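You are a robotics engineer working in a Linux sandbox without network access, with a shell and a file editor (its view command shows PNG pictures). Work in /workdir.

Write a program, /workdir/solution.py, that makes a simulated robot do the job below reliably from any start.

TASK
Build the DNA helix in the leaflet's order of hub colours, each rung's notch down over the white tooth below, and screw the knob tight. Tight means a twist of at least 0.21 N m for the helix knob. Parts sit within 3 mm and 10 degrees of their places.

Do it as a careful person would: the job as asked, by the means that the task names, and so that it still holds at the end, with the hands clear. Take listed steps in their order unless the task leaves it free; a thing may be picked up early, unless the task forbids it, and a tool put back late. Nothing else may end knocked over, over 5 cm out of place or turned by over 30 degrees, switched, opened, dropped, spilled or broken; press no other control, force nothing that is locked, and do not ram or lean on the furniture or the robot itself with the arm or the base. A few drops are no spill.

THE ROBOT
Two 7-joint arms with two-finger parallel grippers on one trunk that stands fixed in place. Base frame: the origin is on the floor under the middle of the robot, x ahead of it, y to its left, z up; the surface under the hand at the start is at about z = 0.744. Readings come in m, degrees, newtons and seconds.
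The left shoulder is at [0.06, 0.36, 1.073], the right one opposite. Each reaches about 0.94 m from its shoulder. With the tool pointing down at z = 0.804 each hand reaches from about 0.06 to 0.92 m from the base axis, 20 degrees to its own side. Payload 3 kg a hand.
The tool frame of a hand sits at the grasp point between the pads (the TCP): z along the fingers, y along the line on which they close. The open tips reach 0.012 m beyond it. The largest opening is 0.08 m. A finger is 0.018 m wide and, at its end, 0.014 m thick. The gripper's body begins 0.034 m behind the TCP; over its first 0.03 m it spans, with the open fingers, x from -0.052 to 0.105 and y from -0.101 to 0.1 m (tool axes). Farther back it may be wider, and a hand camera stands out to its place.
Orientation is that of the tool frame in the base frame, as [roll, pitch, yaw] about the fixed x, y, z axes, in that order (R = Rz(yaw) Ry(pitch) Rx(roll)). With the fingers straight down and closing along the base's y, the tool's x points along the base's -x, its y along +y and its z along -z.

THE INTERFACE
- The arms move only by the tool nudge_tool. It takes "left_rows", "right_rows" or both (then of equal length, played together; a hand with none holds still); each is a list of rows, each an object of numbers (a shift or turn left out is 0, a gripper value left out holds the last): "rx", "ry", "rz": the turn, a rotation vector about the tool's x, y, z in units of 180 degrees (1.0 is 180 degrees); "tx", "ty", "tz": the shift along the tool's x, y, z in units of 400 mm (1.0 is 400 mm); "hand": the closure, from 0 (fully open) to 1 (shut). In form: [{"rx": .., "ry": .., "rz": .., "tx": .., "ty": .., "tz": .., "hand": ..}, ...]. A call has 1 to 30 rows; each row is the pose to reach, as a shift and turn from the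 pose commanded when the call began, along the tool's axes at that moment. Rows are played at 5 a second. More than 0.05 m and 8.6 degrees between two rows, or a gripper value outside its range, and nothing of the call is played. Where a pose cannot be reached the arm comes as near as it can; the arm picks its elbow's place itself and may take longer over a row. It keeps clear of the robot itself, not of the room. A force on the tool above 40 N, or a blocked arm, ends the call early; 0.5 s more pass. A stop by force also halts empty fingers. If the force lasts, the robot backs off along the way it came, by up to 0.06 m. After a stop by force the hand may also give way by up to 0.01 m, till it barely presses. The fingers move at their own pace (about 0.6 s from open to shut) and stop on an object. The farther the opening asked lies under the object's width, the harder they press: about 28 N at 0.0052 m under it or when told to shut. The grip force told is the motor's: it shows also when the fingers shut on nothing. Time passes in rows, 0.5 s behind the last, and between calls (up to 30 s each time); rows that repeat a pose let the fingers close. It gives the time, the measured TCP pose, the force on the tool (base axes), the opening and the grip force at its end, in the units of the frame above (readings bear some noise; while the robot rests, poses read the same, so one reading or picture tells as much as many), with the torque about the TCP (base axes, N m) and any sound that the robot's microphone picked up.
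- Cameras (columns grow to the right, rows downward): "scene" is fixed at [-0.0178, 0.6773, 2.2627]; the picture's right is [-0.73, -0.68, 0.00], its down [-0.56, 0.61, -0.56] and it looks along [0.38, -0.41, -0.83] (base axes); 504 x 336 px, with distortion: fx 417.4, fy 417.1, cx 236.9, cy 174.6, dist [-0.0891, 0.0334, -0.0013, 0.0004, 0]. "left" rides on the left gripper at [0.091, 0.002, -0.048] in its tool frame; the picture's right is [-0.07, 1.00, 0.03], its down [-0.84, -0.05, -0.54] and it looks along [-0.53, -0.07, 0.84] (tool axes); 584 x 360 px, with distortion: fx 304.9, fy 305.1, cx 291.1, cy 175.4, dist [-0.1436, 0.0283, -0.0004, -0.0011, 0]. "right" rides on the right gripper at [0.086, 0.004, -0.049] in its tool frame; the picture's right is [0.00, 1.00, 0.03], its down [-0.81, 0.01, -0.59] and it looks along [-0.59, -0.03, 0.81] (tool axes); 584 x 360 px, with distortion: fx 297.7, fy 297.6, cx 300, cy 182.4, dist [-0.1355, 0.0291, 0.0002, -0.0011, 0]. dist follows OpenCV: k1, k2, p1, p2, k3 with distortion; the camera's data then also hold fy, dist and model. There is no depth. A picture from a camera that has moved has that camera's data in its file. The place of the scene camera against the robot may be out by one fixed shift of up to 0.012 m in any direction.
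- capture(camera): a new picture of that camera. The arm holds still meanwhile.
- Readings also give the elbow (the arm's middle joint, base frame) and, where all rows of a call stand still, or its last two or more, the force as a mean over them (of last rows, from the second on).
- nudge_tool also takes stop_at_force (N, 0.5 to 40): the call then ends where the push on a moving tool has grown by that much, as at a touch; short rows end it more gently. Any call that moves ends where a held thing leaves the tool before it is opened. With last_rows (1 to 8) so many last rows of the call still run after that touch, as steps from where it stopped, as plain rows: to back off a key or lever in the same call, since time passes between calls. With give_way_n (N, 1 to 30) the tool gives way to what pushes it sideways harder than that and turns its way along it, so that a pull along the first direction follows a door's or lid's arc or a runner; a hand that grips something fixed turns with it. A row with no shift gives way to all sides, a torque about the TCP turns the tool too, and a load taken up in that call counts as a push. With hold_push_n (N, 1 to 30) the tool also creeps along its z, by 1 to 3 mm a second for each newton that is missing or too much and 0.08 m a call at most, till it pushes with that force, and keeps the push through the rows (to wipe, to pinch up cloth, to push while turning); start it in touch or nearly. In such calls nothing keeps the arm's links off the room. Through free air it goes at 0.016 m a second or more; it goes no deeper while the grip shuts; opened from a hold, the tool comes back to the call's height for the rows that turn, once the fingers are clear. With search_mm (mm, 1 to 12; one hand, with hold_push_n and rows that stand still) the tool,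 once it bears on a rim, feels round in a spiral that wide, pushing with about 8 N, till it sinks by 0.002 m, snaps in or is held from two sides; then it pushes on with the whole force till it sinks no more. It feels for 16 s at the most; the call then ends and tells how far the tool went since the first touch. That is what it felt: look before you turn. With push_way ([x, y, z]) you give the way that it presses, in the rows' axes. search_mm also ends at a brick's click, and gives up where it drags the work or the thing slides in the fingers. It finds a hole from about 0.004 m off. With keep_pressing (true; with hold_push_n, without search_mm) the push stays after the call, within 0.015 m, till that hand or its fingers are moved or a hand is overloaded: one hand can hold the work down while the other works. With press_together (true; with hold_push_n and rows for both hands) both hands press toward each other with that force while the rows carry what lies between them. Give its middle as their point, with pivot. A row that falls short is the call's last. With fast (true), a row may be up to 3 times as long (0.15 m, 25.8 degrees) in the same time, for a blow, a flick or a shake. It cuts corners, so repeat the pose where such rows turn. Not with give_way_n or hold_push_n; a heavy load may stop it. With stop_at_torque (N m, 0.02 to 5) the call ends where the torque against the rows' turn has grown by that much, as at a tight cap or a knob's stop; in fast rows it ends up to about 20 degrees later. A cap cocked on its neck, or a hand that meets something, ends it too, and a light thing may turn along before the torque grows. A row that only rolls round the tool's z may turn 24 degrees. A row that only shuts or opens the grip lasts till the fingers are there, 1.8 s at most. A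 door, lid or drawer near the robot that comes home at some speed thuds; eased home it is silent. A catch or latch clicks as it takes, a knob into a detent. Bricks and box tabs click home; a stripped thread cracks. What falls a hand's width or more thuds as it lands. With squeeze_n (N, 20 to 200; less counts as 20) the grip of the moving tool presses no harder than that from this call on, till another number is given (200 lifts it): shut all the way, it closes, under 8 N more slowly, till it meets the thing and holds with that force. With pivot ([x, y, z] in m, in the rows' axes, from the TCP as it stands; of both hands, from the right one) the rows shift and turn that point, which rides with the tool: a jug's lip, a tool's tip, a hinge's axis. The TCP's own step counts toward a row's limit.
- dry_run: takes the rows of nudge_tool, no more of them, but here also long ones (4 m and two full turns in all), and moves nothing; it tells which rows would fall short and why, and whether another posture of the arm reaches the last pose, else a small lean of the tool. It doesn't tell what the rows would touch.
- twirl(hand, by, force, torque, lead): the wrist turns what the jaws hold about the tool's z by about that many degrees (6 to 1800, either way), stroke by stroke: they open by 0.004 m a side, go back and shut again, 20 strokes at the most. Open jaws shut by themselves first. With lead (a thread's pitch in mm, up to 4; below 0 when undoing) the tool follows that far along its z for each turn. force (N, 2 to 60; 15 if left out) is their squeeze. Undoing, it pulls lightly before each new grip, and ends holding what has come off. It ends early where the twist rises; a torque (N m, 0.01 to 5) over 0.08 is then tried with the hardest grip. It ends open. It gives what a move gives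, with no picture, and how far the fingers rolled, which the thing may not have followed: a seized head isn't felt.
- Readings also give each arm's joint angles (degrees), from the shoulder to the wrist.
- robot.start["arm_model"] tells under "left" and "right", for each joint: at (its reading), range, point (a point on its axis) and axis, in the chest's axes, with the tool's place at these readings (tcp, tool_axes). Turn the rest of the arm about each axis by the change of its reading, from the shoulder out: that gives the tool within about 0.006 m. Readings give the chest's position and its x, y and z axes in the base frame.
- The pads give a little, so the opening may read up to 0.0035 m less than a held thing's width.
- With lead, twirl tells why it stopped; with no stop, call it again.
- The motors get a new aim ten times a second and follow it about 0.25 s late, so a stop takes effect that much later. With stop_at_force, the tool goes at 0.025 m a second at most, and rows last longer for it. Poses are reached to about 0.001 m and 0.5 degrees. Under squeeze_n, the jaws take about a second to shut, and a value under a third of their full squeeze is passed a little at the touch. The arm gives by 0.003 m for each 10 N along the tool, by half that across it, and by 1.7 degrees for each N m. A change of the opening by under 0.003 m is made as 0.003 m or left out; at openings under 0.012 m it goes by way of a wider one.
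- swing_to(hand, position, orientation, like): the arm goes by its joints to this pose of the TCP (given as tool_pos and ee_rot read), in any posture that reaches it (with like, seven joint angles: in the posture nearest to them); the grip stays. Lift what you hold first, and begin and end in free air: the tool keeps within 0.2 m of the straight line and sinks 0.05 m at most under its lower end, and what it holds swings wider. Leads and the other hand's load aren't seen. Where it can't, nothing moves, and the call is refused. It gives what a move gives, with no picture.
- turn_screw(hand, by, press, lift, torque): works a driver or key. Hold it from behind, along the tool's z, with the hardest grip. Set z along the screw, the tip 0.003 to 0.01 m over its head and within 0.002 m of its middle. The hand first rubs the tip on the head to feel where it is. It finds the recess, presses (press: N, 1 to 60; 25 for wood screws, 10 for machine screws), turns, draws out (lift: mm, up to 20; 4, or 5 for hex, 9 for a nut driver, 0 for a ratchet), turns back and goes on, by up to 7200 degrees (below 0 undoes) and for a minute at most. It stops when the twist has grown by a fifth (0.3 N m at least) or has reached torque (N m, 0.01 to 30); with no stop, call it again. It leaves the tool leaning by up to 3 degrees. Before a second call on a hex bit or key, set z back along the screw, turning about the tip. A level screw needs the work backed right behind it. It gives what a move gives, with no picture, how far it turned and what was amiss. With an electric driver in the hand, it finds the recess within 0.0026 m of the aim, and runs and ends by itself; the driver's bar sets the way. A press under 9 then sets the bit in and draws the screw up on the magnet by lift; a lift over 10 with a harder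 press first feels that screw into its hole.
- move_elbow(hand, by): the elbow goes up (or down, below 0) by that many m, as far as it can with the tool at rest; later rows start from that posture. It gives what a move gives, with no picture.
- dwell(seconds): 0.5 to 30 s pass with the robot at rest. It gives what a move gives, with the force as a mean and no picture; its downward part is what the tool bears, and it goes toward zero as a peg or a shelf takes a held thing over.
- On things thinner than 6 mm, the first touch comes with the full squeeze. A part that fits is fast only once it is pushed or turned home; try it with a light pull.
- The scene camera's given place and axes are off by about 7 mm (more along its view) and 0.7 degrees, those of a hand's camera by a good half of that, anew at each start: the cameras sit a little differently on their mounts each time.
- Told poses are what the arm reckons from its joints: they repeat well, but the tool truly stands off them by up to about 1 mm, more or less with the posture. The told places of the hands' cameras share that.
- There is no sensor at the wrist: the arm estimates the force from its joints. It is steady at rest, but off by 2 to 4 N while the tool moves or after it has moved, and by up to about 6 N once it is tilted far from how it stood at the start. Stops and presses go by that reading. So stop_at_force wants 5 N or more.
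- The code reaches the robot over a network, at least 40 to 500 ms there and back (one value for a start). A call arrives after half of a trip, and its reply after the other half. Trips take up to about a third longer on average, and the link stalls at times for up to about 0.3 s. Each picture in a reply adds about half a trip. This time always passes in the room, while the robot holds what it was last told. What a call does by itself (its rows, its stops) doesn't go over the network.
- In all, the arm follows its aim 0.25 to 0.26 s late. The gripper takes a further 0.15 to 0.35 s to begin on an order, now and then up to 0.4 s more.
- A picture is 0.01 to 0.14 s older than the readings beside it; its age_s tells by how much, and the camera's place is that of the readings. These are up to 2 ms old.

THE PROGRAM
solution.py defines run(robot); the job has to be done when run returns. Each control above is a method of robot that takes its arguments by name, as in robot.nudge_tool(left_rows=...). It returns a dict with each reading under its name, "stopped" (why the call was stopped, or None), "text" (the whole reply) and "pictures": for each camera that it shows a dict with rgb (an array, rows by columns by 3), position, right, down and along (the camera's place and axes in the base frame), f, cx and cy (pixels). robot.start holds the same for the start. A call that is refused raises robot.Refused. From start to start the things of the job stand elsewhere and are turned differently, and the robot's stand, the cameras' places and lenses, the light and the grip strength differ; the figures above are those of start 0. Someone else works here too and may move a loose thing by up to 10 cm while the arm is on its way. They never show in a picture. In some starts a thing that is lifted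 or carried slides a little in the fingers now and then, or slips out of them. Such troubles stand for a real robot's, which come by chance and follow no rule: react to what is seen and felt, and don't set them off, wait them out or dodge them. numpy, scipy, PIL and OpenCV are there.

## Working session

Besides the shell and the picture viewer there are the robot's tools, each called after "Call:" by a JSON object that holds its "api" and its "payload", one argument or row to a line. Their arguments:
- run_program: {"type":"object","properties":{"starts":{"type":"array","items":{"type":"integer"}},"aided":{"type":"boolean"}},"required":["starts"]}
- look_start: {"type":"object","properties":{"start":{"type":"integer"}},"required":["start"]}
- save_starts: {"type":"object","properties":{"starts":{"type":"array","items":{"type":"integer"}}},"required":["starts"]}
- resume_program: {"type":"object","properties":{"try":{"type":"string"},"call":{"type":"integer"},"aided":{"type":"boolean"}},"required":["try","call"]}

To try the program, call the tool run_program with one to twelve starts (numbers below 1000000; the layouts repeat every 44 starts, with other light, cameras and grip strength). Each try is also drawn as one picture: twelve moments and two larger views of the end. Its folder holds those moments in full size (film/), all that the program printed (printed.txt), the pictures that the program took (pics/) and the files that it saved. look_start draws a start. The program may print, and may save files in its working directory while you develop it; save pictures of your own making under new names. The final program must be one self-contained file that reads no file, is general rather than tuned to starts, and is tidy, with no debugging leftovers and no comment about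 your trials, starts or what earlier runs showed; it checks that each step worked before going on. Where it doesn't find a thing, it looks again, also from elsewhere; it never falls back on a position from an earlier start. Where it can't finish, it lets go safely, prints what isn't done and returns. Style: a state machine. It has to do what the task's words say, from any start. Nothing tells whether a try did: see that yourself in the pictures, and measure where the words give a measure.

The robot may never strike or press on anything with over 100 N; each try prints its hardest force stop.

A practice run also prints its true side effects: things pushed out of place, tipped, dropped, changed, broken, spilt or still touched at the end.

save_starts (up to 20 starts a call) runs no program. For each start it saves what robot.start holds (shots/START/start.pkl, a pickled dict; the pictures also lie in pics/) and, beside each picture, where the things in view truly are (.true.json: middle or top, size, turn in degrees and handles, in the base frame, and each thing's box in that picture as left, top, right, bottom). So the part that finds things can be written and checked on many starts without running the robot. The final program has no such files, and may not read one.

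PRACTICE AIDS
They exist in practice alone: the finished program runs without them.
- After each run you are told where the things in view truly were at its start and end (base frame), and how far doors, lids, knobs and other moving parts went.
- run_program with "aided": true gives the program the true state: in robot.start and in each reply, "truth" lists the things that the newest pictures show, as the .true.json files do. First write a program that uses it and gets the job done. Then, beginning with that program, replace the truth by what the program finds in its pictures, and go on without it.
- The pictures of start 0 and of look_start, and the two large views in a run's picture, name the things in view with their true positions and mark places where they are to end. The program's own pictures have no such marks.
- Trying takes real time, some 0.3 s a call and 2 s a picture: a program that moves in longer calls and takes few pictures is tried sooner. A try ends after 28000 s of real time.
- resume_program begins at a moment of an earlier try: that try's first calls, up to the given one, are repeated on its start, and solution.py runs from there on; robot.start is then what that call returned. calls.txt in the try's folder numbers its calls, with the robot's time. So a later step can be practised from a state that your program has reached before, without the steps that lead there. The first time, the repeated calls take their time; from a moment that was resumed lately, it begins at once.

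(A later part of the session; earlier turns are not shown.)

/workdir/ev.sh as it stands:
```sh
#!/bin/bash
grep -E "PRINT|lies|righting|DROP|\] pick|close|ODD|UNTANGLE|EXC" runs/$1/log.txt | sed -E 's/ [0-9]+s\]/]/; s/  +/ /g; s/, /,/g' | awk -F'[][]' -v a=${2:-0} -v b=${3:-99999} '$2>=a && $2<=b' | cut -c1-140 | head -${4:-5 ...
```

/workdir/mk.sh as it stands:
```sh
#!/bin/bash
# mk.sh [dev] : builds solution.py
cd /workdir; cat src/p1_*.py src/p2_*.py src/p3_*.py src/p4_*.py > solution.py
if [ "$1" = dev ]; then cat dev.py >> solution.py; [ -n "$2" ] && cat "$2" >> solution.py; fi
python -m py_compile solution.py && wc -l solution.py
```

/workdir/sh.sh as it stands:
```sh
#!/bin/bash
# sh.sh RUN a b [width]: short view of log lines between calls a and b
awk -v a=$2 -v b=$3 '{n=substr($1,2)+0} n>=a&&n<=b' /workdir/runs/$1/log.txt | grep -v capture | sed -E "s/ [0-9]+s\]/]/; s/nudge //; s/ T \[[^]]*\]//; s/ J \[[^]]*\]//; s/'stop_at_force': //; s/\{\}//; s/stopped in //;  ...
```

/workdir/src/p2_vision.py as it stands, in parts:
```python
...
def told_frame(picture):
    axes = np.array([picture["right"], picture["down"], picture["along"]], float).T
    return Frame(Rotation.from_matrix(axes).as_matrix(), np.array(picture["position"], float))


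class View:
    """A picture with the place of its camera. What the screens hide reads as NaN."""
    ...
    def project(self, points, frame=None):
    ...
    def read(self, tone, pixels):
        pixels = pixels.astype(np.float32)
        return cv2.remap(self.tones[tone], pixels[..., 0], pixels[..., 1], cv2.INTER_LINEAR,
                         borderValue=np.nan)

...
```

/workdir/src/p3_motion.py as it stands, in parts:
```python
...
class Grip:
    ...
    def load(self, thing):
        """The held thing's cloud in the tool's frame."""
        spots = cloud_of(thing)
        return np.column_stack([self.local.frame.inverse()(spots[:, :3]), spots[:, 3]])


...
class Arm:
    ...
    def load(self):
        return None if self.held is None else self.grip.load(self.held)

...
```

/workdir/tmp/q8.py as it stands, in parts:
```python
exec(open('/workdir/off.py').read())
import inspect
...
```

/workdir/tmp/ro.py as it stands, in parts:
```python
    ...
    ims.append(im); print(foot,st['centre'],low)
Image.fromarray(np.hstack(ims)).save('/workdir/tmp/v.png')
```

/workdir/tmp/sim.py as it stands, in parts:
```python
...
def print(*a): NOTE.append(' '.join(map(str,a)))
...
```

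```bash
cd /workdir; grep -E "rod |feel_in|twirl|sight_held" runs/040_start192/log.txt | sed -E 's/ F \[[^]]*\] T \[[^]]*\]//; s/\{.*\}//' | cut -c1-150; grep -A6 twirl runs/040_start192/log.txt | tail -5 | sed -E 's/ F \[[^]]*\] T \[[^]]*\]//; s/\{.*\}//' | cut -c1-150; ./ev.sh 039_start192 1100 1200;  ./sh.sh 039_start192 1135 1158 120 | head -30
```

```text
[805 1352s] fit sight_held d [0.  0.  0.9] [0.  0.2 0. ] sup 0.73 102 | at [ 0.7341 -0.2465  0.9423] 38.4 true [0.734, -0.247, 0.951] yaw 38.0 tilt 0 
[805 1352s] rod [ 0.9918  0.1278 -0.    ] 0.4
[807 1354s] rod [-0.618   0.7862  0.    ] 0.0
[809 1359s] feel_in 33 True [0. 0.]
[811 1360s] fit sight_held d [-0.4 -0.   0.5] [-0.  -0.3  0. ] sup 0.84 101 | at [ 0.7342 -0.2463  0.9268] 38.3 true [0.734, -0.247, 0.935] yaw 38.0 t
[814 1365s] feel_in 11 True [0. 0.]
[856 1432s] fit sight_held d [ 1.3 -0.   0.2] [ 0.  -0.2 -0. ] sup 0.92 12 | at [ 0.7351 -0.2453  0.9417] 40.1 true [0.734, -0.246, 0.951] yaw -112.0 
[856 1432s] rod [ 0.9945 -0.1047  0.    ] 0.2
[858 1433s] rod [-0.6348  0.7727  0.    ] 0.4
[861 1439s] feel_in 33 True [0. 0.]
[863 1440s] fit sight_held d [ 1.3 -0.   0.1] [-0.  -0.2 -0. ] sup 0.77 13 | at [ 0.7351 -0.2452  0.9266] 40.1 true [0.735, -0.246, 0.936] yaw -112.0 
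[900 1564s]     twirl r 0  [0.7346, -0.2458, 0.9399] [179.7, 0.1, 84.1] op 0.0475 J [18, 32, -10, 94, 6, 55, 102]  
[901 1625s]     twirl r 0  [0.7346, -0.246, 0.9367] [-179.0, 0.2, 83.5] op 0.0475 J [21, 33, -13, 93, 9, 57, 101]  
[902 1660s]     twirl r 0  [0.7346, -0.2461, 0.9357] [179.2, -0.3, -107.7] op 0.0475 J [-2, 33, 14, 93, -9, 56, -57]  
[903 1661s]     nudge r 1  [0.7346, -0.2461, 0.9357] [179.2, -0.3, -107.7] op 0.0505 J [-2, 33, 14, 93, -9, 56, -57]  
[904 1662s]     nudge r 1  [0.7346, -0.2461, 0.9357] [179.2, -0.3, -107.7] op 0.0505 J [-2, 33, 14, 93, -9, 56, -57]  
[905 1664s]     nudge r 6  [0.7342, -0.2461, 0.9945] [179.8, -0.1, -125.6] op 0.0505 J [-1, 28, 12, 91, -6, 62, -41]  
[905 1664s] rundown [0.735, -0.246, 0.929] yaw -150.0 tilt 0 z [0.918, 0.939] [0.735, -0.246, 0.838] yaw 76.0 tilt 0 z [0.742, 0.933]
[905 1664s] STATE check_knob level 10
[1156] UNTANGLE right
[1176] UNTANGLE right
[1176] PRINT The helix is built,and the knob took a twist of 0.30 N m.
[1135] r 3 {'hold_push_n': 10.0} [0.7342,-0.2461,0.9364] [-179.8,-0.1,-99.6] F [3.4,-0.3,9.3] op 0.0312 [-149.0,76.0]
[1136] r 3 {'hold_push_n': 10.0} [0.7342,-0.2461,0.9364] [-179.7,0.2,-104.7] F [1.7,0.5,10.0] op 0.0312 [-153.0,76.0]
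[1137] r 3 {'hold_push_n': 10.0} [0.7342,-0.2461,0.9364] [-179.9,0.2,-109.9] F [0.2,0.2,10.7] op 0.0312 [-154.0,76.0]
[1138] r 3 {'hold_push_n': 10.0} [0.7338,-0.2469,0.9364] [-179.8,0.0,-114.9] F [1.7,-3.3,8.3] op 0.0312 [-154.0,76.0]
[1139] r 3 {'hold_push_n': 10.0} [0.7335,-0.2474,0.9364] [-179.8,0.2,-119.9] F [-2.1,-3.3,10.0] op 0.0312 [-154.0,76.0]
[1140] r 3 {'hold_push_n': 10.0} [0.7339,-0.2468,0.9364] [-179.7,0.0,-124.9] F [-2.7,-2.0,9.7] op 0.0308 [-155.0,76.0]
[1141] r 3 {'hold_push_n': 10.0} [0.7339,-0.2466,0.9359] [179.9,0.2,-129.8] F [-1.6,-1.6,10.4] op 0.0304 [-155.0,76.0]
[1142] r 3 {'hold_push_n': 10.0} [0.7342,-0.2461,0.9356] [-179.8,0.3,-134.7] F [-0.7,-0.3,8.7] op 0.03 [-155.0,76.0]
[1143] r 3 {'hold_push_n': 10.0} [0.734,-0.2463,0.9354] [-180.0,0.0,-139.6] F [-2.1,-0.2,10.8] op 0.03 [-157.0,76.0]
[1144] r 3 {'hold_push_n': 10.0} [0.734,-0.2462,0.9352] [-180.0,0.3,-144.4] F [-1.7,-1.4,8.8] op 0.0304 [-160.0,76.0]
[1145] r 1 [0.7339,-0.2463,0.9351] [-180.0,0.3,-144.5] F [1.0,-0.7,-0.9] op 0.0505 [-160.0,76.0]
[1146] r 1 [0.7339,-0.2463,0.9352] [-180.0,0.3,-144.5] F [0.9,-0.6,-0.9] op 0.0505 [-160.0,76.0]
[1147] r 1 [0.7339,-0.2463,0.9352] [-180.0,0.3,-144.5] F [1.0,-0.6,-0.9] op 0.0802 [-160.0,76.0]
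[1148] r 1 [0.7339,-0.2463,0.9352] [-180.0,0.3,-144.5] F [0.9,-0.6,-0.9] op 0.0802 [-160.0,76.0]
[1149] r 6 [0.7338,-0.2464,0.9799] [-179.8,-0.2,-145.5] F [0.9,1.0,-1.8] op 0.0802 [-160.0,76.0]
[1150] r 2 [0.7338,-0.2463,0.9797] [-179.8,-0.2,-145.5] F [0.9,1.0,-1.7] op 0.0802 [-160.0,76.0]
[1151] move_ r 0 {'hand': 'right','by': 0.3} [0.7342,-0.2466,0.9797] [-179.8,-0.2,-145.5] F [3.0,-1.4,-0.5] op 0.0802 [-
[1152] r 2 [0.7341,-0.246,0.9852] [-180.0,0.3,-144.5] F [0.5,-0.2,-1.7] op 0.0802 [-160.0,76.0]
[1152] twist [np.float64(0.30124999999999996)] [0.734,-0.246,0.929] yaw -160.0 tilt 0 z [0.918,0.939] [0.734,-0.246,0.83
[1152] STATE check_knob level 10
[1153] r 12 [0.3798,-0.4496,1.0727] [179.8,0.0,179.9] F [1.0,2.0,-0.2] op 0.0802 
[1154] move_ r 0 {'hand': 'right','by': 0.3} [0.3802,-0.4499,1.0724] [179.8,0.0,180.0] F [2.5,0.5,-0.7] op 0.0802 
[1155] r 2 [0.3801,-0.4501,1.0725] [179.8,0.0,180.0] F [2.5,0.2,-0.7] op 0.0802 
[1156] swing r 0 {'hand': 'right','position': [0.38,-0.45,1.0727],'orientation': [180.0,0.0,180.0],'like': [np.float64(-
[1156] UNTANGLE right
[1157] l 19 [0.7004,-0.1623,1.035] [-179.7,34.7,113.5] F [3.6,-0.9,3.2] op 0.0802 
[1158] l 1 [0.7006,-0.1619,1.0351] [-179.7,34.8,113.6] F [4.4,-1.1,2.3] op 0.0802 
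```

```bash
cd /workdir; ./mk.sh; cp -r src tmp/src_v9; cp solution.py tmp/solution_v9.py; tail -3 solution.py; df -h /workdir | tail -1; du -sh runs
```

```text
2365 solution.py

def run(robot):
    Job(robot).run()
/dev/vda        252G  9.3G   72G  12% /
7.6G	runs
```

Call:
{"api": "run_program", "payload": {
  "starts": [4401,4449,4497,4545,4593,4641,4689,4737,4785,4833,4881,4886]
}}

```text
start 4401: the program ran to its end; ended at 2689 s after 1745 calls; force stops 0; side effects: none; picture: runs/041_start4401/film.png
truly, at the start (base frame, m): helix stand middle [0.765, -0.042, 0.836], turned -98.0 degrees; helix rung middle [0.786, -0.215, 0.754], turned -83.0 degrees; helix rung middle [0.753, 0.165, 0.754], turned -84.0 degrees; helix rung middle [0.583, 0.306, 0.754], turned 100.0 degrees; helix rung middle [0.868, -0.221, 0.754], turned -85.0 degrees; helix rung middle [0.662, 0.293, 0.754], turned 123.0 degrees; helix rung middle [0.722, -0.366, 0.754], turned 95.0 degrees; helix rung middle [0.611, 0.169, 0.754], turned 122.0 degrees; helix rung middle [0.719, -0.215, 0.754], turned -95.0 degrees; helix rung middle [0.787, -0.344, 0.754], turned 74.0 degrees; helix rung middle [0.685, 0.155, 0.754], turned 117.0 degrees; helix knob middle [0.845, -0.344, 0.755], turned -9.0 degrees; left rung tray middle [0.674, 0.229, 0.749], turned -82.0 degrees; helix leaflet middle [0.943, 0.132, 0.873], turned -78.0 degrees
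truly, at the end (base frame, m): helix stand middle [0.768, -0.037, 0.836], turned -102.0 degrees; helix rung middle [0.767, -0.037, 0.896], turned 170.0 degrees; helix rung middle [0.768, -0.037, 0.791], turned -66.0 degrees; helix rung middle [0.768, -0.038, 0.866], turned 110.0 degrees; helix rung middle [0.767, -0.037, 0.911], turned -161.0 degrees; helix rung middle [0.768, -0.037, 0.821], turned 5.0 degrees; helix rung middle [0.768, -0.038, 0.776], turned -102.0 degrees; helix rung middle [0.768, -0.038, 0.806], turned -31.0 degrees; helix rung middle [0.768, -0.038, 0.881], turned 142.0 degrees; helix rung middle [0.768, -0.038, 0.851], turned 80.0 degrees; helix rung middle [0.768, -0.037, 0.836], turned 41.0 degrees; helix knob middle [0.768, -0.037, 0.927], turned -93.0 degrees
The leaflet's order: red, blue, green, yellow, yellow, red, green, blue, red, yellow
FETCH: the blue rung did not come into the hand
FETCH: the green rung did not come into the hand
FETCH: the yellow rung did not come into the hand
ALIGN: the rod is not where it was
ALIGN: the rod is not where it was
The helix is built, and the knob took a twist of 0.31 N m.

start 4449: the program ran to its end; ended at 2144 s after 1097 calls; force stops 0; side effects: none; picture: runs/041_start4449/film.png
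truly, at the start (base frame, m): helix stand middle [0.621, -0.133, 0.829], turned 84.0 degrees; helix rung middle [0.714, 0.063, 0.747], turned -88.0 degrees; helix rung middle [0.743, 0.201, 0.747], turned -110.0 degrees; helix rung middle [0.686, 0.243, 0.747], turned -100.0 degrees; helix rung middle [0.69, -0.297, 0.747], turned 99.0 degrees; helix rung middle [0.687, -0.446, 0.747], turned 92.0 degrees; helix rung middle [0.781, 0.081, 0.747], turned 85.0 degrees; helix rung middle [0.615, -0.432, 0.747], turned 118.0 degrees; helix rung middle [0.755, -0.305, 0.747], turned -68.0 degrees; helix rung middle [0.609, -0.301, 0.747], turned -95.0 degrees; helix rung middle [0.653, 0.104, 0.747], turned -112.0 degrees; helix knob middle [0.759, -0.487, 0.748], turned 51.0 degrees; left rung tray middle [0.736, 0.142, 0.741], turned -102.0 degrees; right rung tray middle [0.685, -0.378, 0.741], turned -92.0 degrees
truly, at the end (base frame, m): helix stand middle [0.621, -0.133, 0.829], turned 84.0 degrees; helix rung middle [0.621, -0.133, 0.888], turned 11.0 degrees; helix rung middle [0.621, -0.132, 0.784], turned 121.0 degrees; helix rung middle [0.621, -0.133, 0.859], turned -60.0 degrees; helix rung middle [0.621, -0.132, 0.829], turned -132.0 degrees; helix rung middle [0.62, -0.132, 0.814], turned -168.0 degrees; helix rung middle [0.621, -0.132, 0.769], turned 85.0 degrees; helix rung middle [0.621, -0.132, 0.799], turned 157.0 degrees; helix rung middle [0.621, -0.133, 0.874], turned -25.0 degrees; helix rung middle [0.62, -0.132, 0.844], turned -96.0 degrees; helix rung middle [0.621, -0.132, 0.903], turned 47.0 degrees; helix knob middle [0.621, -0.133, 0.919], turned 16.0 degrees
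READ: the leaflet is not to be read
The leaflet's order: red, blue, green, yellow, yellow, red, green, blue, red, yellow
FETCH: the green rung did not come into the hand
ALIGN: the yellow rung has slid in the fingers
The helix is built, and the knob took a twist of 0.39 N m.

start 4497: the program ran to its end; ended at 1786 s after 1016 calls; force stops 0; side effects: none; picture: runs/041_start4497/film.png
truly, at the start (base frame, m): helix stand middle [0.743, -0.161, 0.845], turned -21.0 degrees; helix rung middle [0.792, -0.5, 0.763], turned 115.0 degrees; helix rung middle [0.639, 0.209, 0.763], turned 110.0 degrees; helix rung middle [0.757, 0.196, 0.763], turned 82.0 degrees; helix rung middle [0.67, -0.381, 0.763], turned 124.0 degrees; helix rung middle [0.791, -0.334, 0.763], turned 121.0 degrees; helix rung middle [0.773, 0.048, 0.763], turned -88.0 degrees; helix rung middle [0.728, -0.335, 0.763], turned 123.0 degrees; helix rung middle [0.725, -0.506, 0.763], turned -57.0 degrees; helix rung middle [0.632, 0.048, 0.763], turned 95.0 degrees; helix rung middle [0.703, 0.05, 0.763], turned 103.0 degrees; helix knob middle [0.815, -0.425, 0.764], turned -125.0 degrees; left rung tray middle [0.708, 0.124, 0.758], turned -85.0 degrees; right rung tray middle [0.761, -0.412, 0.758], turned -69.0 degrees; helix leaflet middle [0.978, -0.106, 0.882], turned -87.0 degrees
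truly, at the end (base frame, m): helix stand middle [0.743, -0.161, 0.845], turned -22.0 degrees; helix rung middle [0.743, -0.161, 0.86], turned 159.0 degrees; helix rung middle [0.743, -0.161, 0.8], turned 15.0 degrees; helix rung middle [0.743, -0.161, 0.815], turned 51.0 degrees; helix rung middle [0.743, -0.162, 0.845], turned 123.0 degrees; helix rung middle [0.743, -0.161, 0.92], turned -57.0 degrees; helix rung middle [0.743, -0.161, 0.785], turned -22.0 degrees; helix rung middle [0.743, -0.161, 0.875], turned -165.0 degrees; helix rung middle [0.743, -0.161, 0.89], turned -129.0 degrees; helix rung middle [0.743, -0.161, 0.905], turned -93.0 degrees; helix rung middle [0.742, -0.161, 0.83], turned 88.0 degrees; helix knob middle [0.743, -0.161, 0.936], turned -158.0 degrees
The leaflet's order: red, blue, green, yellow, yellow, red, green, blue, red, yellow
FETCH: the blue rung did not come into the hand
The helix is built, and the knob took a twist of 0.31 N m.

start 4545: the program ran to its end; ended at 1818 s after 1059 calls; force stops 0; side effects: none; picture: runs/041_start4545/film.png
truly, at the start (base frame, m): helix stand middle [0.754, -0.077, 0.826], turned -66.0 degrees; helix rung middle [0.656, 0.117, 0.744], turned 82.0 degrees; helix rung middle [0.88, -0.267, 0.744], turned -75.0 degrees; helix rung middle [0.719, -0.403, 0.744], turned 98.0 degrees; helix rung middle [0.781, -0.261, 0.744], turned 86.0 degrees; helix rung middle [0.67, 0.247, 0.744], turned -96.0 degrees; helix rung middle [0.789, -0.415, 0.744], turned 114.0 degrees; helix rung middle [0.798, 0.113, 0.744], turned -115.0 degrees; helix rung middle [0.739, 0.115, 0.744], turned 71.0 degrees; helix rung middle [0.735, 0.253, 0.744], turned -80.0 degrees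; helix rung middle [0.722, -0.255, 0.744], turned 85.0 degrees; helix knob middle [0.891, -0.439, 0.745], turned 135.0 degrees; left rung tray middle [0.742, 0.19, 0.738], turned -92.0 degrees; right rung tray middle [0.802, -0.327, 0.738], turned -88.0 degrees
truly, at the end (base frame, m): helix stand middle [0.755, -0.077, 0.826], turned -66.0 degrees; helix rung middle [0.754, -0.077, 0.841], turned 114.0 degrees; helix rung middle [0.754, -0.077, 0.781], turned -30.0 degrees; helix rung middle [0.754, -0.077, 0.856], turned 150.0 degrees; helix rung middle [0.754, -0.077, 0.901], turned -103.0 degrees; helix rung middle [0.754, -0.077, 0.811], turned 42.0 degrees; helix rung middle [0.754, -0.077, 0.886], turned -139.0 degrees; helix rung middle [0.755, -0.077, 0.796], turned 7.0 degrees; helix rung middle [0.754, -0.077, 0.871], turned -174.0 degrees; helix rung middle [0.755, -0.077, 0.766], turned -65.0 degrees; helix rung middle [0.754, -0.077, 0.826], turned 78.0 degrees; helix knob middle [0.755, -0.077, 0.917], turned 52.0 degrees
The leaflet's order: red, blue, green, yellow, yellow, red, green, blue, red, yellow
FETCH: the blue rung did not come into the hand
The helix is built, and the knob took a twist of 0.33 N m.

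start 4593: the program ran to its end; ended at 2000 s after 981 calls; force stops 0; side effects: none; picture: runs/041_start4593/film.png
truly, at the start (base frame, m): helix stand middle [0.686, -0.141, 0.836], turned -120.0 degrees; helix rung middle [0.771, -0.356, 0.754], turned 104.0 degrees; helix rung middle [0.618, -0.478, 0.754], turned -59.0 degrees; helix rung middle [0.637, 0.049, 0.754], turned -114.0 degrees; helix rung middle [0.7, -0.329, 0.754], turned -97.0 degrees; helix rung middle [0.639, -0.311, 0.754], turned 98.0 degrees; helix rung middle [0.771, -0.017, 0.754], turned -108.0 degrees; helix rung middle [0.724, -0.449, 0.754], turned -18.0 degrees; helix rung middle [0.716, 0.024, 0.754], turned 64.0 degrees; helix rung middle [0.793, 0.132, 0.754], turned 51.0 degrees; helix rung middle [0.708, 0.185, 0.754], turned -134.0 degrees; helix knob middle [0.817, -0.493, 0.751], turned -159.0 degrees; left rung tray middle [0.747, 0.092, 0.748], turned -114.0 degrees; right rung tray middle [0.689, -0.41, 0.748], turned -101.0 degrees
truly, at the end (base frame, m): helix stand middle [0.686, -0.141, 0.836], turned -120.0 degrees; helix rung middle [0.686, -0.141, 0.895], turned 166.0 degrees; helix rung middle [0.686, -0.141, 0.881], turned 131.0 degrees; helix rung middle [0.687, -0.141, 0.866], turned 95.0 degrees; helix rung middle [0.687, -0.141, 0.821], turned -13.0 degrees; helix rung middle [0.686, -0.14, 0.91], turned -157.0 degrees; helix rung middle [0.686, -0.141, 0.776], turned -120.0 degrees; helix rung middle [0.686, -0.141, 0.806], turned -49.0 degrees; helix rung middle [0.686, -0.141, 0.791], turned -84.0 degrees; helix rung middle [0.686, -0.14, 0.851], turned 59.0 degrees; helix rung middle [0.686, -0.141, 0.836], turned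 23.0 degrees; helix knob middle [0.686, -0.141, 0.926], turned -91.0 degrees
The leaflet's order: red, blue, green, yellow, yellow, red, green, blue, red, yellow
The helix is built, and the knob took a twist of 0.32 N m.

start 4641: the program ran to its end; ended at 2209 s after 1231 calls; force stops 0; side effects: none; picture: runs/041_start4641/film.png
truly, at the start (base frame, m): helix stand middle [0.626, -0.004, 0.836], turned -30.0 degrees; helix rung middle [0.667, -0.224, 0.754], turned 86.0 degrees; helix rung middle [0.751, -0.209, 0.754], turned -90.0 degrees; helix rung middle [0.716, 0.32, 0.754], turned -130.0 degrees; helix rung middle [0.635, 0.143, 0.754], turned -76.0 degrees; helix rung middle [0.608, -0.252, 0.754], turned 76.0 degrees; helix rung middle [0.779, 0.147, 0.754], turned 85.0 degrees; helix rung middle [0.631, 0.291, 0.754], turned -76.0 degrees; helix rung middle [0.713, 0.136, 0.754], turned 95.0 degrees; helix rung middle [0.697, -0.349, 0.754], turned -46.0 degrees; helix rung middle [0.637, -0.39, 0.754], turned -64.0 degrees; helix knob middle [0.826, -0.294, 0.751], turned 175.0 degrees; right rung tray middle [0.688, -0.293, 0.748], turned -80.0 degrees; left rung tray middle [0.701, 0.23, 0.748], turned -91.0 degrees
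truly, at the end (base frame, m): helix stand middle [0.626, -0.005, 0.836], turned -30.0 degrees; helix rung middle [0.626, -0.005, 0.776], turned -29.0 degrees; helix rung middle [0.626, -0.006, 0.791], turned 7.0 degrees; helix rung middle [0.626, -0.006, 0.806], turned 43.0 degrees; helix rung middle [0.626, -0.005, 0.91], turned -65.0 degrees; helix rung middle [0.626, -0.006, 0.82], turned 80.0 degrees; helix rung middle [0.626, -0.005, 0.895], turned -100.0 degrees; helix rung middle [0.627, -0.006, 0.865], turned -172.0 degrees; helix rung middle [0.626, -0.005, 0.88], turned -134.0 degrees; helix rung middle [0.627, -0.006, 0.85], turned 152.0 degrees; helix rung middle [0.626, -0.006, 0.835], turned 116.0 degrees; helix knob middle [0.626, -0.005, 0.926], turned 140.0 degrees
The leaflet's order: red, blue, green, yellow, yellow, red, green, blue, red, yellow
FETCH: the red rung did not come into the hand
FETCH: the left arm was stopped: stopped in row 6 (left hand): the held thing left the tool; the commanded pose is now the measured one
FETCH: the left arm was stopped: stopped in row 4 (left hand): the held thing left the tool; the commanded pose is now the measured one
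The helix is built, and the knob took a twist of 0.35 N m.

start 4689: the program ran to its end; ended at 1957 s after 1215 calls; force stops 0; side effects: none; picture: runs/041_start4689/film.png
truly, at the start (base frame, m): helix stand middle [0.683, -0.043, 0.844], turned 119.0 degrees; helix rung middle [0.783, -0.184, 0.762], turned 102.0 degrees; helix rung middle [0.701, -0.193, 0.762], turned 111.0 degrees; helix rung middle [0.844, -0.33, 0.762], turned 122.0 degrees; helix rung middle [0.775, -0.331, 0.762], turned 134.0 degrees; helix rung middle [0.727, 0.317, 0.762], turned -132.0 degrees; helix rung middle [0.734, 0.169, 0.762], turned -67.0 degrees; helix rung middle [0.793, 0.182, 0.762], turned -75.0 degrees; helix rung middle [0.842, -0.128, 0.762], turned -67.0 degrees; helix rung middle [0.643, 0.147, 0.762], turned -78.0 degrees; helix rung middle [0.648, 0.319, 0.762], turned -125.0 degrees; helix knob middle [0.911, -0.275, 0.763], turned 30.0 degrees; left rung tray middle [0.717, 0.24, 0.757], turned -85.0 degrees; right rung tray middle [0.808, -0.245, 0.757], turned -67.0 degrees
truly, at the end (base frame, m): helix stand middle [0.683, -0.043, 0.844], turned 119.0 degrees; helix rung middle [0.683, -0.043, 0.784], turned 121.0 degrees; helix rung middle [0.684, -0.043, 0.889], turned 14.0 degrees; helix rung middle [0.684, -0.043, 0.874], turned -23.0 degrees; helix rung middle [0.683, -0.043, 0.919], turned 85.0 degrees; helix rung middle [0.684, -0.043, 0.844], turned -96.0 degrees; helix rung middle [0.684, -0.043, 0.859], turned -59.0 degrees; helix rung middle [0.683, -0.043, 0.814], turned -167.0 degrees; helix rung middle [0.683, -0.043, 0.799], turned 157.0 degrees; helix rung middle [0.684, -0.043, 0.904], turned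 49.0 degrees; helix rung middle [0.684, -0.043, 0.829], turned -132.0 degrees; helix knob middle [0.683, -0.043, 0.935], turned 65.0 degrees
The leaflet's order: red, blue, green, yellow, yellow, red, green, blue, red, yellow
FETCH: the right arm was stopped: stopped in row 6 (right hand): the held thing left the tool; the commanded pose is now the measured one
FETCH: the red rung did not come into the hand
ALIGN: the rod is not where it was
FETCH: the left arm was stopped: stopped in row 5 (left hand): the held thing left the tool; the commanded pose is now the measured one
The helix is built, and the knob took a twist of 0.34 N m.

start 4737: the program ran to its end; ended at 2072 s after 1231 calls; force stops 0; side effects: none; picture: runs/041_start4737/film.png
truly, at the start (base frame, m): helix stand middle [0.697, -0.158, 0.826], turned 89.0 degrees; helix rung middle [0.674, -0.336, 0.744], turned -53.0 degrees; helix rung middle [0.687, 0.046, 0.744], turned -109.0 degrees; helix rung middle [0.759, 0.041, 0.744], turned 70.0 degrees; helix rung middle [0.616, 0.041, 0.744], turned -99.0 degrees; helix rung middle [0.66, 0.202, 0.744], turned 92.0 degrees; helix rung middle [0.711, -0.491, 0.744], turned -79.0 degrees; helix rung middle [0.74, -0.321, 0.744], turned -73.0 degrees; helix rung middle [0.782, -0.472, 0.744], turned 111.0 degrees; helix rung middle [0.73, 0.175, 0.744], turned -89.0 degrees; helix rung middle [0.814, -0.309, 0.744], turned -58.0 degrees; helix knob middle [0.846, -0.486, 0.745], turned 19.0 degrees; left rung tray middle [0.697, 0.108, 0.739], turned -105.0 degrees; right rung tray middle [0.757, -0.394, 0.739], turned -77.0 degrees
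truly, at the end (base frame, m): helix stand middle [0.698, -0.157, 0.826], turned 88.0 degrees; helix rung middle [0.698, -0.156, 0.766], turned 88.0 degrees; helix rung middle [0.698, -0.157, 0.781], turned 124.0 degrees; helix rung middle [0.698, -0.156, 0.796], turned 160.0 degrees; helix rung middle [0.698, -0.157, 0.826], turned -128.0 degrees; helix rung middle [0.698, -0.157, 0.811], turned -164.0 degrees; helix rung middle [0.698, -0.157, 0.886], turned 15.0 degrees; helix rung middle [0.698, -0.157, 0.856], turned -57.0 degrees; helix rung middle [0.698, -0.157, 0.871], turned -21.0 degrees; helix rung middle [0.698, -0.157, 0.841], turned -93.0 degrees; helix rung middle [0.698, -0.157, 0.901], turned 51.0 degrees; helix knob middle [0.698, -0.157, 0.917], turned -24.0 degrees
The leaflet's order: red, blue, green, yellow, yellow, red, green, blue, red, yellow
FETCH: the red rung did not come into the hand
FETCH: the right arm does not get to [ 0.711 -0.393  1.061]
ALIGN: the rod is not where it was
The helix is built, and the knob took a twist of 0.31 N m.

start 4785: the program ran to its end; ended at 1891 s after 1046 calls; force stops 0; side effects: none; picture: runs/041_start4785/film.png
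truly, at the start (base frame, m): helix stand middle [0.639, 0.001, 0.837], turned 3.0 degrees; helix rung middle [0.7, -0.206, 0.755], turned 115.0 degrees; helix rung middle [0.631, -0.244, 0.755], turned -73.0 degrees; helix rung middle [0.792, -0.312, 0.755], turned -2.0 degrees; helix rung middle [0.693, -0.367, 0.755], turned 90.0 degrees; helix rung middle [0.615, 0.335, 0.755], turned -97.0 degrees; helix rung middle [0.722, 0.146, 0.755], turned -106.0 degrees; helix rung middle [0.684, 0.301, 0.755], turned -84.0 degrees; helix rung middle [0.668, 0.165, 0.755], turned 83.0 degrees; helix rung middle [0.602, 0.19, 0.755], turned 100.0 degrees; helix rung middle [0.774, -0.202, 0.755], turned 118.0 degrees; helix knob middle [0.87, -0.218, 0.752], turned -42.0 degrees; left rung tray middle [0.673, 0.239, 0.75], turned -94.0 degrees; right rung tray middle [0.736, -0.275, 0.75], turned -69.0 degrees
truly, at the end (base frame, m): helix stand middle [0.64, 0.001, 0.837], turned 3.0 degrees; helix rung middle [0.64, 0.0, 0.852], turned -177.0 degrees; helix rung middle [0.64, 0.0, 0.882], turned -106.0 degrees; helix rung middle [0.639, 0.0, 0.867], turned -143.0 degrees; helix rung middle [0.639, 0.001, 0.912], turned -35.0 degrees; helix rung middle [0.64, 0.0, 0.822], turned 110.0 degrees; helix rung middle [0.64, 0.001, 0.777], turned 2.0 degrees; helix rung middle [0.64, 0.001, 0.807], turned 74.0 degrees; helix rung middle [0.639, 0.001, 0.792], turned 39.0 degrees; helix rung middle [0.64, 0.001, 0.897], turned -71.0 degrees; helix rung middle [0.64, 0.001, 0.837], turned 146.0 degrees; helix knob middle [0.64, 0.001, 0.928], turned -131.0 degrees
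The leaflet's order: red, blue, green, yellow, yellow, red, green, blue, red, yellow
The helix is built, and the knob took a twist of 0.35 N m.

start 4833: the program ran to its end; ended at 2732 s after 1521 calls; force stops 0; side effects: none; picture: runs/041_start4833/film.png
truly, at the start (base frame, m): helix stand middle [0.563, 0.004, 0.836], turned 88.0 degrees; helix rung middle [0.616, -0.334, 0.754], turned -118.0 degrees; helix rung middle [0.645, 0.148, 0.754], turned 77.0 degrees; helix rung middle [0.68, 0.316, 0.754], turned 102.0 degrees; helix rung middle [0.536, -0.364, 0.754], turned 91.0 degrees; helix rung middle [0.605, -0.205, 0.754], turned 99.0 degrees; helix rung middle [0.715, 0.149, 0.754], turned 81.0 degrees; helix rung middle [0.534, -0.213, 0.754], turned 87.0 degrees; helix rung middle [0.589, 0.324, 0.754], turned -99.0 degrees; helix rung middle [0.683, -0.208, 0.754], turned -110.0 degrees; helix rung middle [0.581, 0.185, 0.754], turned -76.0 degrees; helix knob middle [0.693, -0.354, 0.755], turned 97.0 degrees; right rung tray middle [0.617, -0.298, 0.749], turned -90.0 degrees; left rung tray middle [0.653, 0.227, 0.749], turned -102.0 degrees; helix leaflet middle [0.893, -0.058, 0.873], turned -97.0 degrees
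truly, at the end (base frame, m): helix stand middle [0.563, 0.003, 0.836], turned 88.0 degrees; helix rung middle [0.563, 0.003, 0.896], turned 14.0 degrees; helix rung middle [0.564, 0.003, 0.791], turned 124.0 degrees; helix rung middle [0.564, 0.003, 0.806], turned 159.0 degrees; helix rung middle [0.564, 0.003, 0.821], turned -164.0 degrees; helix rung middle [0.563, 0.003, 0.911], turned 50.0 degrees; helix rung middle [0.564, 0.003, 0.776], turned 88.0 degrees; helix rung middle [0.564, 0.003, 0.866], turned -57.0 degrees; helix rung middle [0.563, 0.003, 0.881], turned -21.0 degrees; helix rung middle [0.564, 0.003, 0.851], turned -93.0 degrees; helix rung middle [0.564, 0.003, 0.836], turned -128.0 degrees; helix knob middle [0.563, 0.003, 0.927], turned 96.0 degrees; right rung tray middle [0.617, -0.298, 0.749], turned -90.0 degrees
The leaflet's order: red, blue, green, yellow, yellow, red, green, blue, red, yellow
The red rung does not yet sit right.
The red rung does not yet sit right.
The yellow rung does not yet sit right.
ALIGN: the rod is not where it was
The helix is built, and the knob took a twist of 0.39 N m.

start 4881: the program ran to its end; ended at 2038 s after 1292 calls; force stops 0; side effects: none; picture: runs/041_start4881/film.png
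truly, at the start (base frame, m): helix stand middle [0.685, -0.051, 0.845], turned -94.0 degrees; helix rung middle [0.699, -0.226, 0.763], turned 86.0 degrees; helix rung middle [0.693, 0.301, 0.763], turned 62.0 degrees; helix rung middle [0.691, 0.142, 0.763], turned 110.0 degrees; helix rung middle [0.665, -0.385, 0.763], turned -77.0 degrees; helix rung middle [0.759, 0.151, 0.763], turned -68.0 degrees; helix rung middle [0.634, 0.141, 0.763], turned 108.0 degrees; helix rung middle [0.641, -0.248, 0.763], turned 80.0 degrees; helix rung middle [0.6, 0.277, 0.763], turned 98.0 degrees; helix rung middle [0.768, -0.238, 0.763], turned 105.0 degrees; helix rung middle [0.724, -0.381, 0.763], turned -85.0 degrees; helix knob middle [0.809, -0.421, 0.764], turned -19.0 degrees; right rung tray middle [0.716, -0.294, 0.758], turned -84.0 degrees; left rung tray middle [0.672, 0.215, 0.758], turned -76.0 degrees
truly, at the end (base frame, m): helix stand middle [0.681, 0.058, 0.845], turned -128.0 degrees; helix rung middle [0.68, 0.058, 0.86], turned 51.0 degrees; helix rung middle [0.68, 0.058, 0.89], turned 123.0 degrees; helix rung middle [0.68, 0.058, 0.815], turned -56.0 degrees; helix rung middle [0.68, 0.058, 0.845], turned 16.0 degrees; helix rung middle [0.68, 0.058, 0.83], turned -21.0 degrees; helix rung middle [0.681, 0.059, 0.785], turned -128.0 degrees; helix rung middle [0.68, 0.058, 0.875], turned 87.0 degrees; helix rung middle [0.68, 0.059, 0.8], turned -92.0 degrees; helix rung middle [0.68, 0.058, 0.905], turned 160.0 degrees; helix rung middle [0.68, 0.058, 0.92], turned -165.0 degrees; helix knob middle [0.681, 0.058, 0.936], turned -35.0 degrees
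The leaflet's order: red, blue, green, yellow, yellow, red, green, blue, red, yellow
MEASURE_STAND: the stand is not where it was
ALIGN: the right hand lost its load
FETCH: the knob did not come into the hand
FETCH: the right arm was stopped: stopped in row 23 (right hand): the held thing left the tool; the commanded pose is now the measured one
FETCH: the knob did not come into the hand
ALIGN: the left arm was stopped: stopped in row 7 (left hand): the held thing left the tool; the commanded pose is now the measured one
Not done: 0 rungs are still to be set, and the knob is not tight.

start 4886: the program ran to its end; ended at 1943 s after 937 calls; force stops 0; side effects: none; picture: runs/041_start4886/film.png
truly, at the start (base frame, m): helix stand middle [0.649, -0.043, 0.835], turned 25.0 degrees; helix rung middle [0.711, -0.216, 0.753], turned 108.0 degrees; helix rung middle [0.789, -0.219, 0.753], turned 125.0 degrees; helix rung middle [0.741, -0.359, 0.753], turned 97.0 degrees; helix rung middle [0.858, -0.206, 0.753], turned -67.0 degrees; helix rung middle [0.776, 0.193, 0.753], turned 112.0 degrees; helix rung middle [0.8, -0.372, 0.753], turned 97.0 degrees; helix rung middle [0.63, 0.142, 0.753], turned -71.0 degrees; helix rung middle [0.663, 0.302, 0.753], turned -58.0 degrees; helix rung middle [0.591, 0.29, 0.753], turned -67.0 degrees; helix rung middle [0.695, 0.175, 0.753], turned -57.0 degrees; helix knob middle [0.866, -0.299, 0.754], turned 7.0 degrees; left rung tray middle [0.679, 0.221, 0.748], turned -71.0 degrees; helix leaflet middle [0.972, 0.122, 0.873], turned -78.0 degrees
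truly, at the end (base frame, m): helix stand middle [0.648, -0.044, 0.835], turned 23.0 degrees; helix rung middle [0.648, -0.044, 0.895], turned -50.0 degrees; helix rung middle [0.648, -0.043, 0.88], turned -85.0 degrees; helix rung middle [0.649, -0.043, 0.805], turned 96.0 degrees; helix rung middle [0.649, -0.044, 0.82], turned 131.0 degrees; helix rung middle [0.648, -0.043, 0.835], turned 168.0 degrees; helix rung middle [0.648, -0.043, 0.85], turned -156.0 degrees; helix rung middle [0.648, -0.043, 0.865], turned -121.0 degrees; helix rung middle [0.648, -0.044, 0.79], turned 60.0 degrees; helix rung middle [0.648, -0.044, 0.775], turned 25.0 degrees; helix rung middle [0.648, -0.044, 0.91], turned -13.0 degrees; helix knob middle [0.648, -0.044, 0.926], turned -98.0 degrees
The leaflet's order: red, blue, green, yellow, yellow, red, green, blue, red, yellow
The helix is built, and the knob took a twist of 0.31 N m.
```

```bash
cd /workdir; ls runs/041_start4401 | head; ls runs/041_start4401/pics | tail -4; ls runs/041_start4401/pics | wc -l; tail -3 runs/041_start4401/calls.txt | cut -c1-250; awk '{print $0}' runs/041_start4401/calls.txt | grep -n -E "twirl|swing" | cut -c1-200
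```

```text
calls.txt
film
film.png
pics
printed.txt
solution.py
993_right.json
993_right.png
996_right.json
996_right.png
452
1743 2685.5 s nudge_tool
1744 2685.6 s capture
1745 2689.0 s nudge_tool
1069:1069 1692.6 s twirl
1070:1070 1728.7 s twirl
```

View /workdir/runs/041_start4401/film.png

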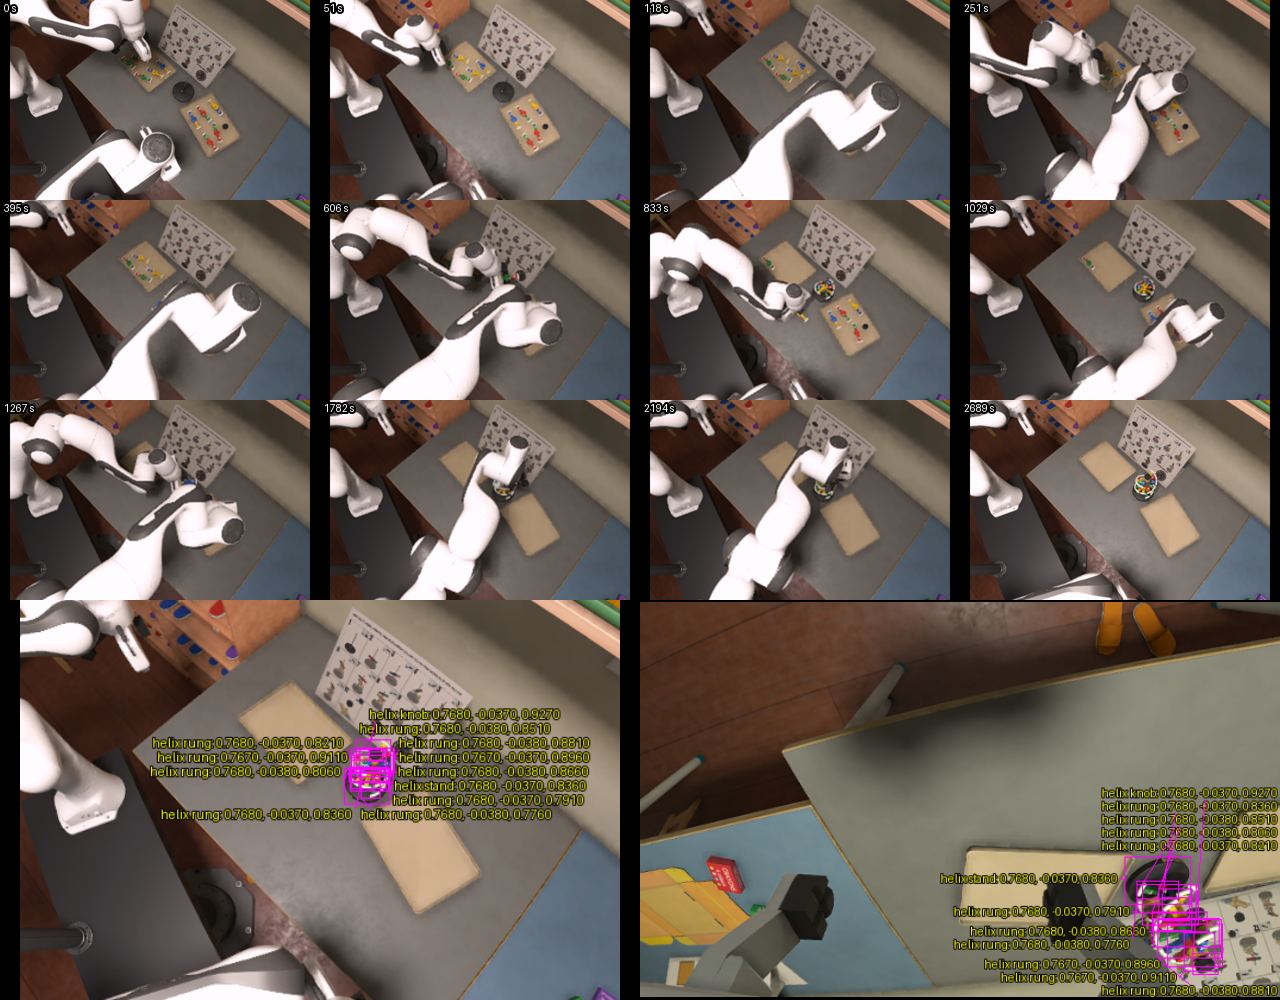

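```bash
cd /workdir; python - <<'E'
import itertools
L=[l.split() for l in open('runs/041_start4401/calls.txt')]
out=[]
for k,g in itertools.groupby(L[860:],key=lambda l:l[3]):
    g=list(g); out.append(f"{g[0][0]}:{k[0]}{len(g)}" if k!='capture' else f"C{g[0][0]}")
print(' '.join(out))
E
ls runs/041_start4401/pics | grep png | sort -n | tail -75 | tr '\n' ' '; cat runs/041_start4401/pics/996_right.json | cut -c1-600
```

```text
861:n2 C863 864:n2 C866 867:n5 C872 873:n15 C888 889:n4 C893 894:n9 C903 904:n1 C905 906:n4 C910 911:n12 C923 924:n2 C926 927:n2 C929 930:n1 931:m1 932:n1 C933 934:n2 C936 937:n5 C942 943:n9 C952 953:n1 C954 955:n12 C967 968:n2 C970 971:n4 C975 976:n2 C978 979:n3 C982 983:n2 C985 986:n1 987:m1 988:n1 C989 990:n3 C993 994:n1 995:m1 996:n1 C997 998:n1 999:m1 1000:n1 C1001 1002:n1 1003:m1 1004:n1 C1005 1006:n2 C1008 1009:n1 1010:m1 1011:n1 C1012 1013:n2 C1015 1016:n14 C1030 1031:n1 C1032 1033:n4 C1037 1038:n7 C1045 1046:n1 1047:m1 1048:n1 C1049 1050:n1 1051:m1 1052:n4 C1056 1057:n1 1058:m1 1059:n1 C1060 1061:n8 1069:t2 1071:n6 C1077 1078:n1 1079:m1 1080:n1 C1081 1082:n1 1083:m1 1084:n4 C1088 1089:n1 1090:m1 1091:n1 C1092 1093:n70 C1163 1164:n1 1165:m1 1166:n1 C1167 1168:n1 1169:m1 1170:n2 C1172 1173:n1 1174:m1 1175:n1 C1176 1177:n72 C1249 1250:n1 1251:m1 1252:n1 C1253 1254:n1 1255:m1 1256:n2 C1258 1259:n1 1260:m1 1261:n1 C1262 1263:n70 C1333 1334:n1 1335:m1 1336:n1 C1337 1338:n1 1339:m1 1340:n2 C1342 1343:n1 1344:m1 1345:n1 C1346 1347:n70 C1417 1418:n1 1419:m1 1420:n1 C1421 1422:n1 1423:m1 1424:n2 C1426 1427:n1 1428:m1 1429:n1 C1430 1431:n70 C1501 1502:n1 1503:m1 1504:n1 C1505 1506:n1 1507:m1 1508:n2 C1510 1511:n1 1512:m1 1513:n1 C1514 1515:n3 1518:m1 1519:n67 C1586 1587:n1 1588:m1 1589:n1 C1590 1591:n1 1592:m1 1593:n2 C1595 1596:n1 1597:m1 1598:n1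 C1599 1600:n3 1603:m1 1604:n59 C1663 1664:n1 1665:m1 1666:n1 C1667 1668:n1 1669:m1 1670:n2 C1672 1673:n1 1674:m1 1675:n1 C1676 1677:n3 1680:m1 1681:n49 C1730 1731:n1 1732:m1 1733:n1 C1734 1735:n1 1736:m1 1737:n1 1738:m1 1739:n1 C1740 1741:n1 1742:m1 1743:n1 C1744 1745:n1
905_right.png 909_left.png 921_right.png 925_right.png 931_right.png 947_right.png 952_right.png 962_left.png 964_right.png 969_left.png 983_right.png 986_right.png 989_right.png 993_right.png 996_right.png 1002_right.png 1012_left.png 1014_right.png 1028_left.png 1031_left.png 1036_right.png 1039_right.png 1043_left.png 1046_left.png 1050_left.png 1054_right.png 1058_right.png 1062_right.png 1066_right.png 1069_right.png 1073_right.png 1076_right.png 1092_left.png 1094_right.png 1099_left.png 1107_left.png 1111_left.png 1118_right.png 1122_right.png 1140_left.png 1144_left.png 1151_right.png 1155_right.png 1227_left.png 1231_left.png 1236_right.png 1241_right.png 1315_left.png 1319_left.png 1324_right.png 1328_right.png 1400_left.png 1404_left.png 1409_right.png 1413_right.png 1485_left.png 1489_left.png 1494_right.png 1498_right.png 1570_left.png 1574_left.png 1579_right.png 1583_right.png 1656_left.png 1660_left.png 1665_right.png 1669_right.png 1734_left.png 1738_left.png 1743_right.png 1747_right.png 1801_left.png 1805_left.png 1811_right.png 1815_right.png {"position": [0.7238, -0.3506, 0.903], "right": [-0.0224, 0.9997, 0.0142], "down": [0.7565, 0.0076, 0.654], "along": [0.6536, 0.0254, -0.7564], "f": 284.6, "cx": 293.9, "cy": 182.1, "fy": 285.0, "dist": [-0.1374, 0.0236, -0.0013, 0.0003, 0], "model": "radial", "age_s": 0.031}
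```

```bash
cd /workdir; cat > tmp/m2.py <<'E'
exec(open('/workdir/off.py').read())
# m2.py RUN x y z half names...
run=sys.argv[1]; p=np.array(list(map(float,sys.argv[2:5]))); h=int(sys.argv[5]); ims=[]
for n in sys.argv[6:]:
    path=glob.glob(f'/workdir/runs/{run}/pics/{n}_*.png')[0]
    pic=json.load(open(path[:-4]+'.json')); pic['rgb']=np.array(Image.open(path).convert('RGB'))
    v=View(pic,told_frame(pic),np.ones(3)); x,y=v.project(p).astype(int)
    im=np.pad(pic['rgb'],((300,300),(300,300),(0,0)))[y+300-h:y+300+h,x+300-h:x+300+h][::-1,::-1]
    im=cv2.resize(im,(330,330),interpolation=cv2.INTER_CUBIC).copy(); cv2.putText(im,n,(3,18),0,.6,(255,255,0),2); ims.append(im)
while len(ims)%4: ims.append(ims[0]*0)
Image.fromarray(np.vstack([np.hstack(ims[i:i+4]) for i in range(0,len(ims),4)])).save('/workdir/tmp/v.png')
E
python tmp/m2.py 041_start4401 .766 -.04 .905 95 1118 1151 1236 1324 1409 1494 1579 1665 1743 1811 1092 1094
```

```text
(no output)
```

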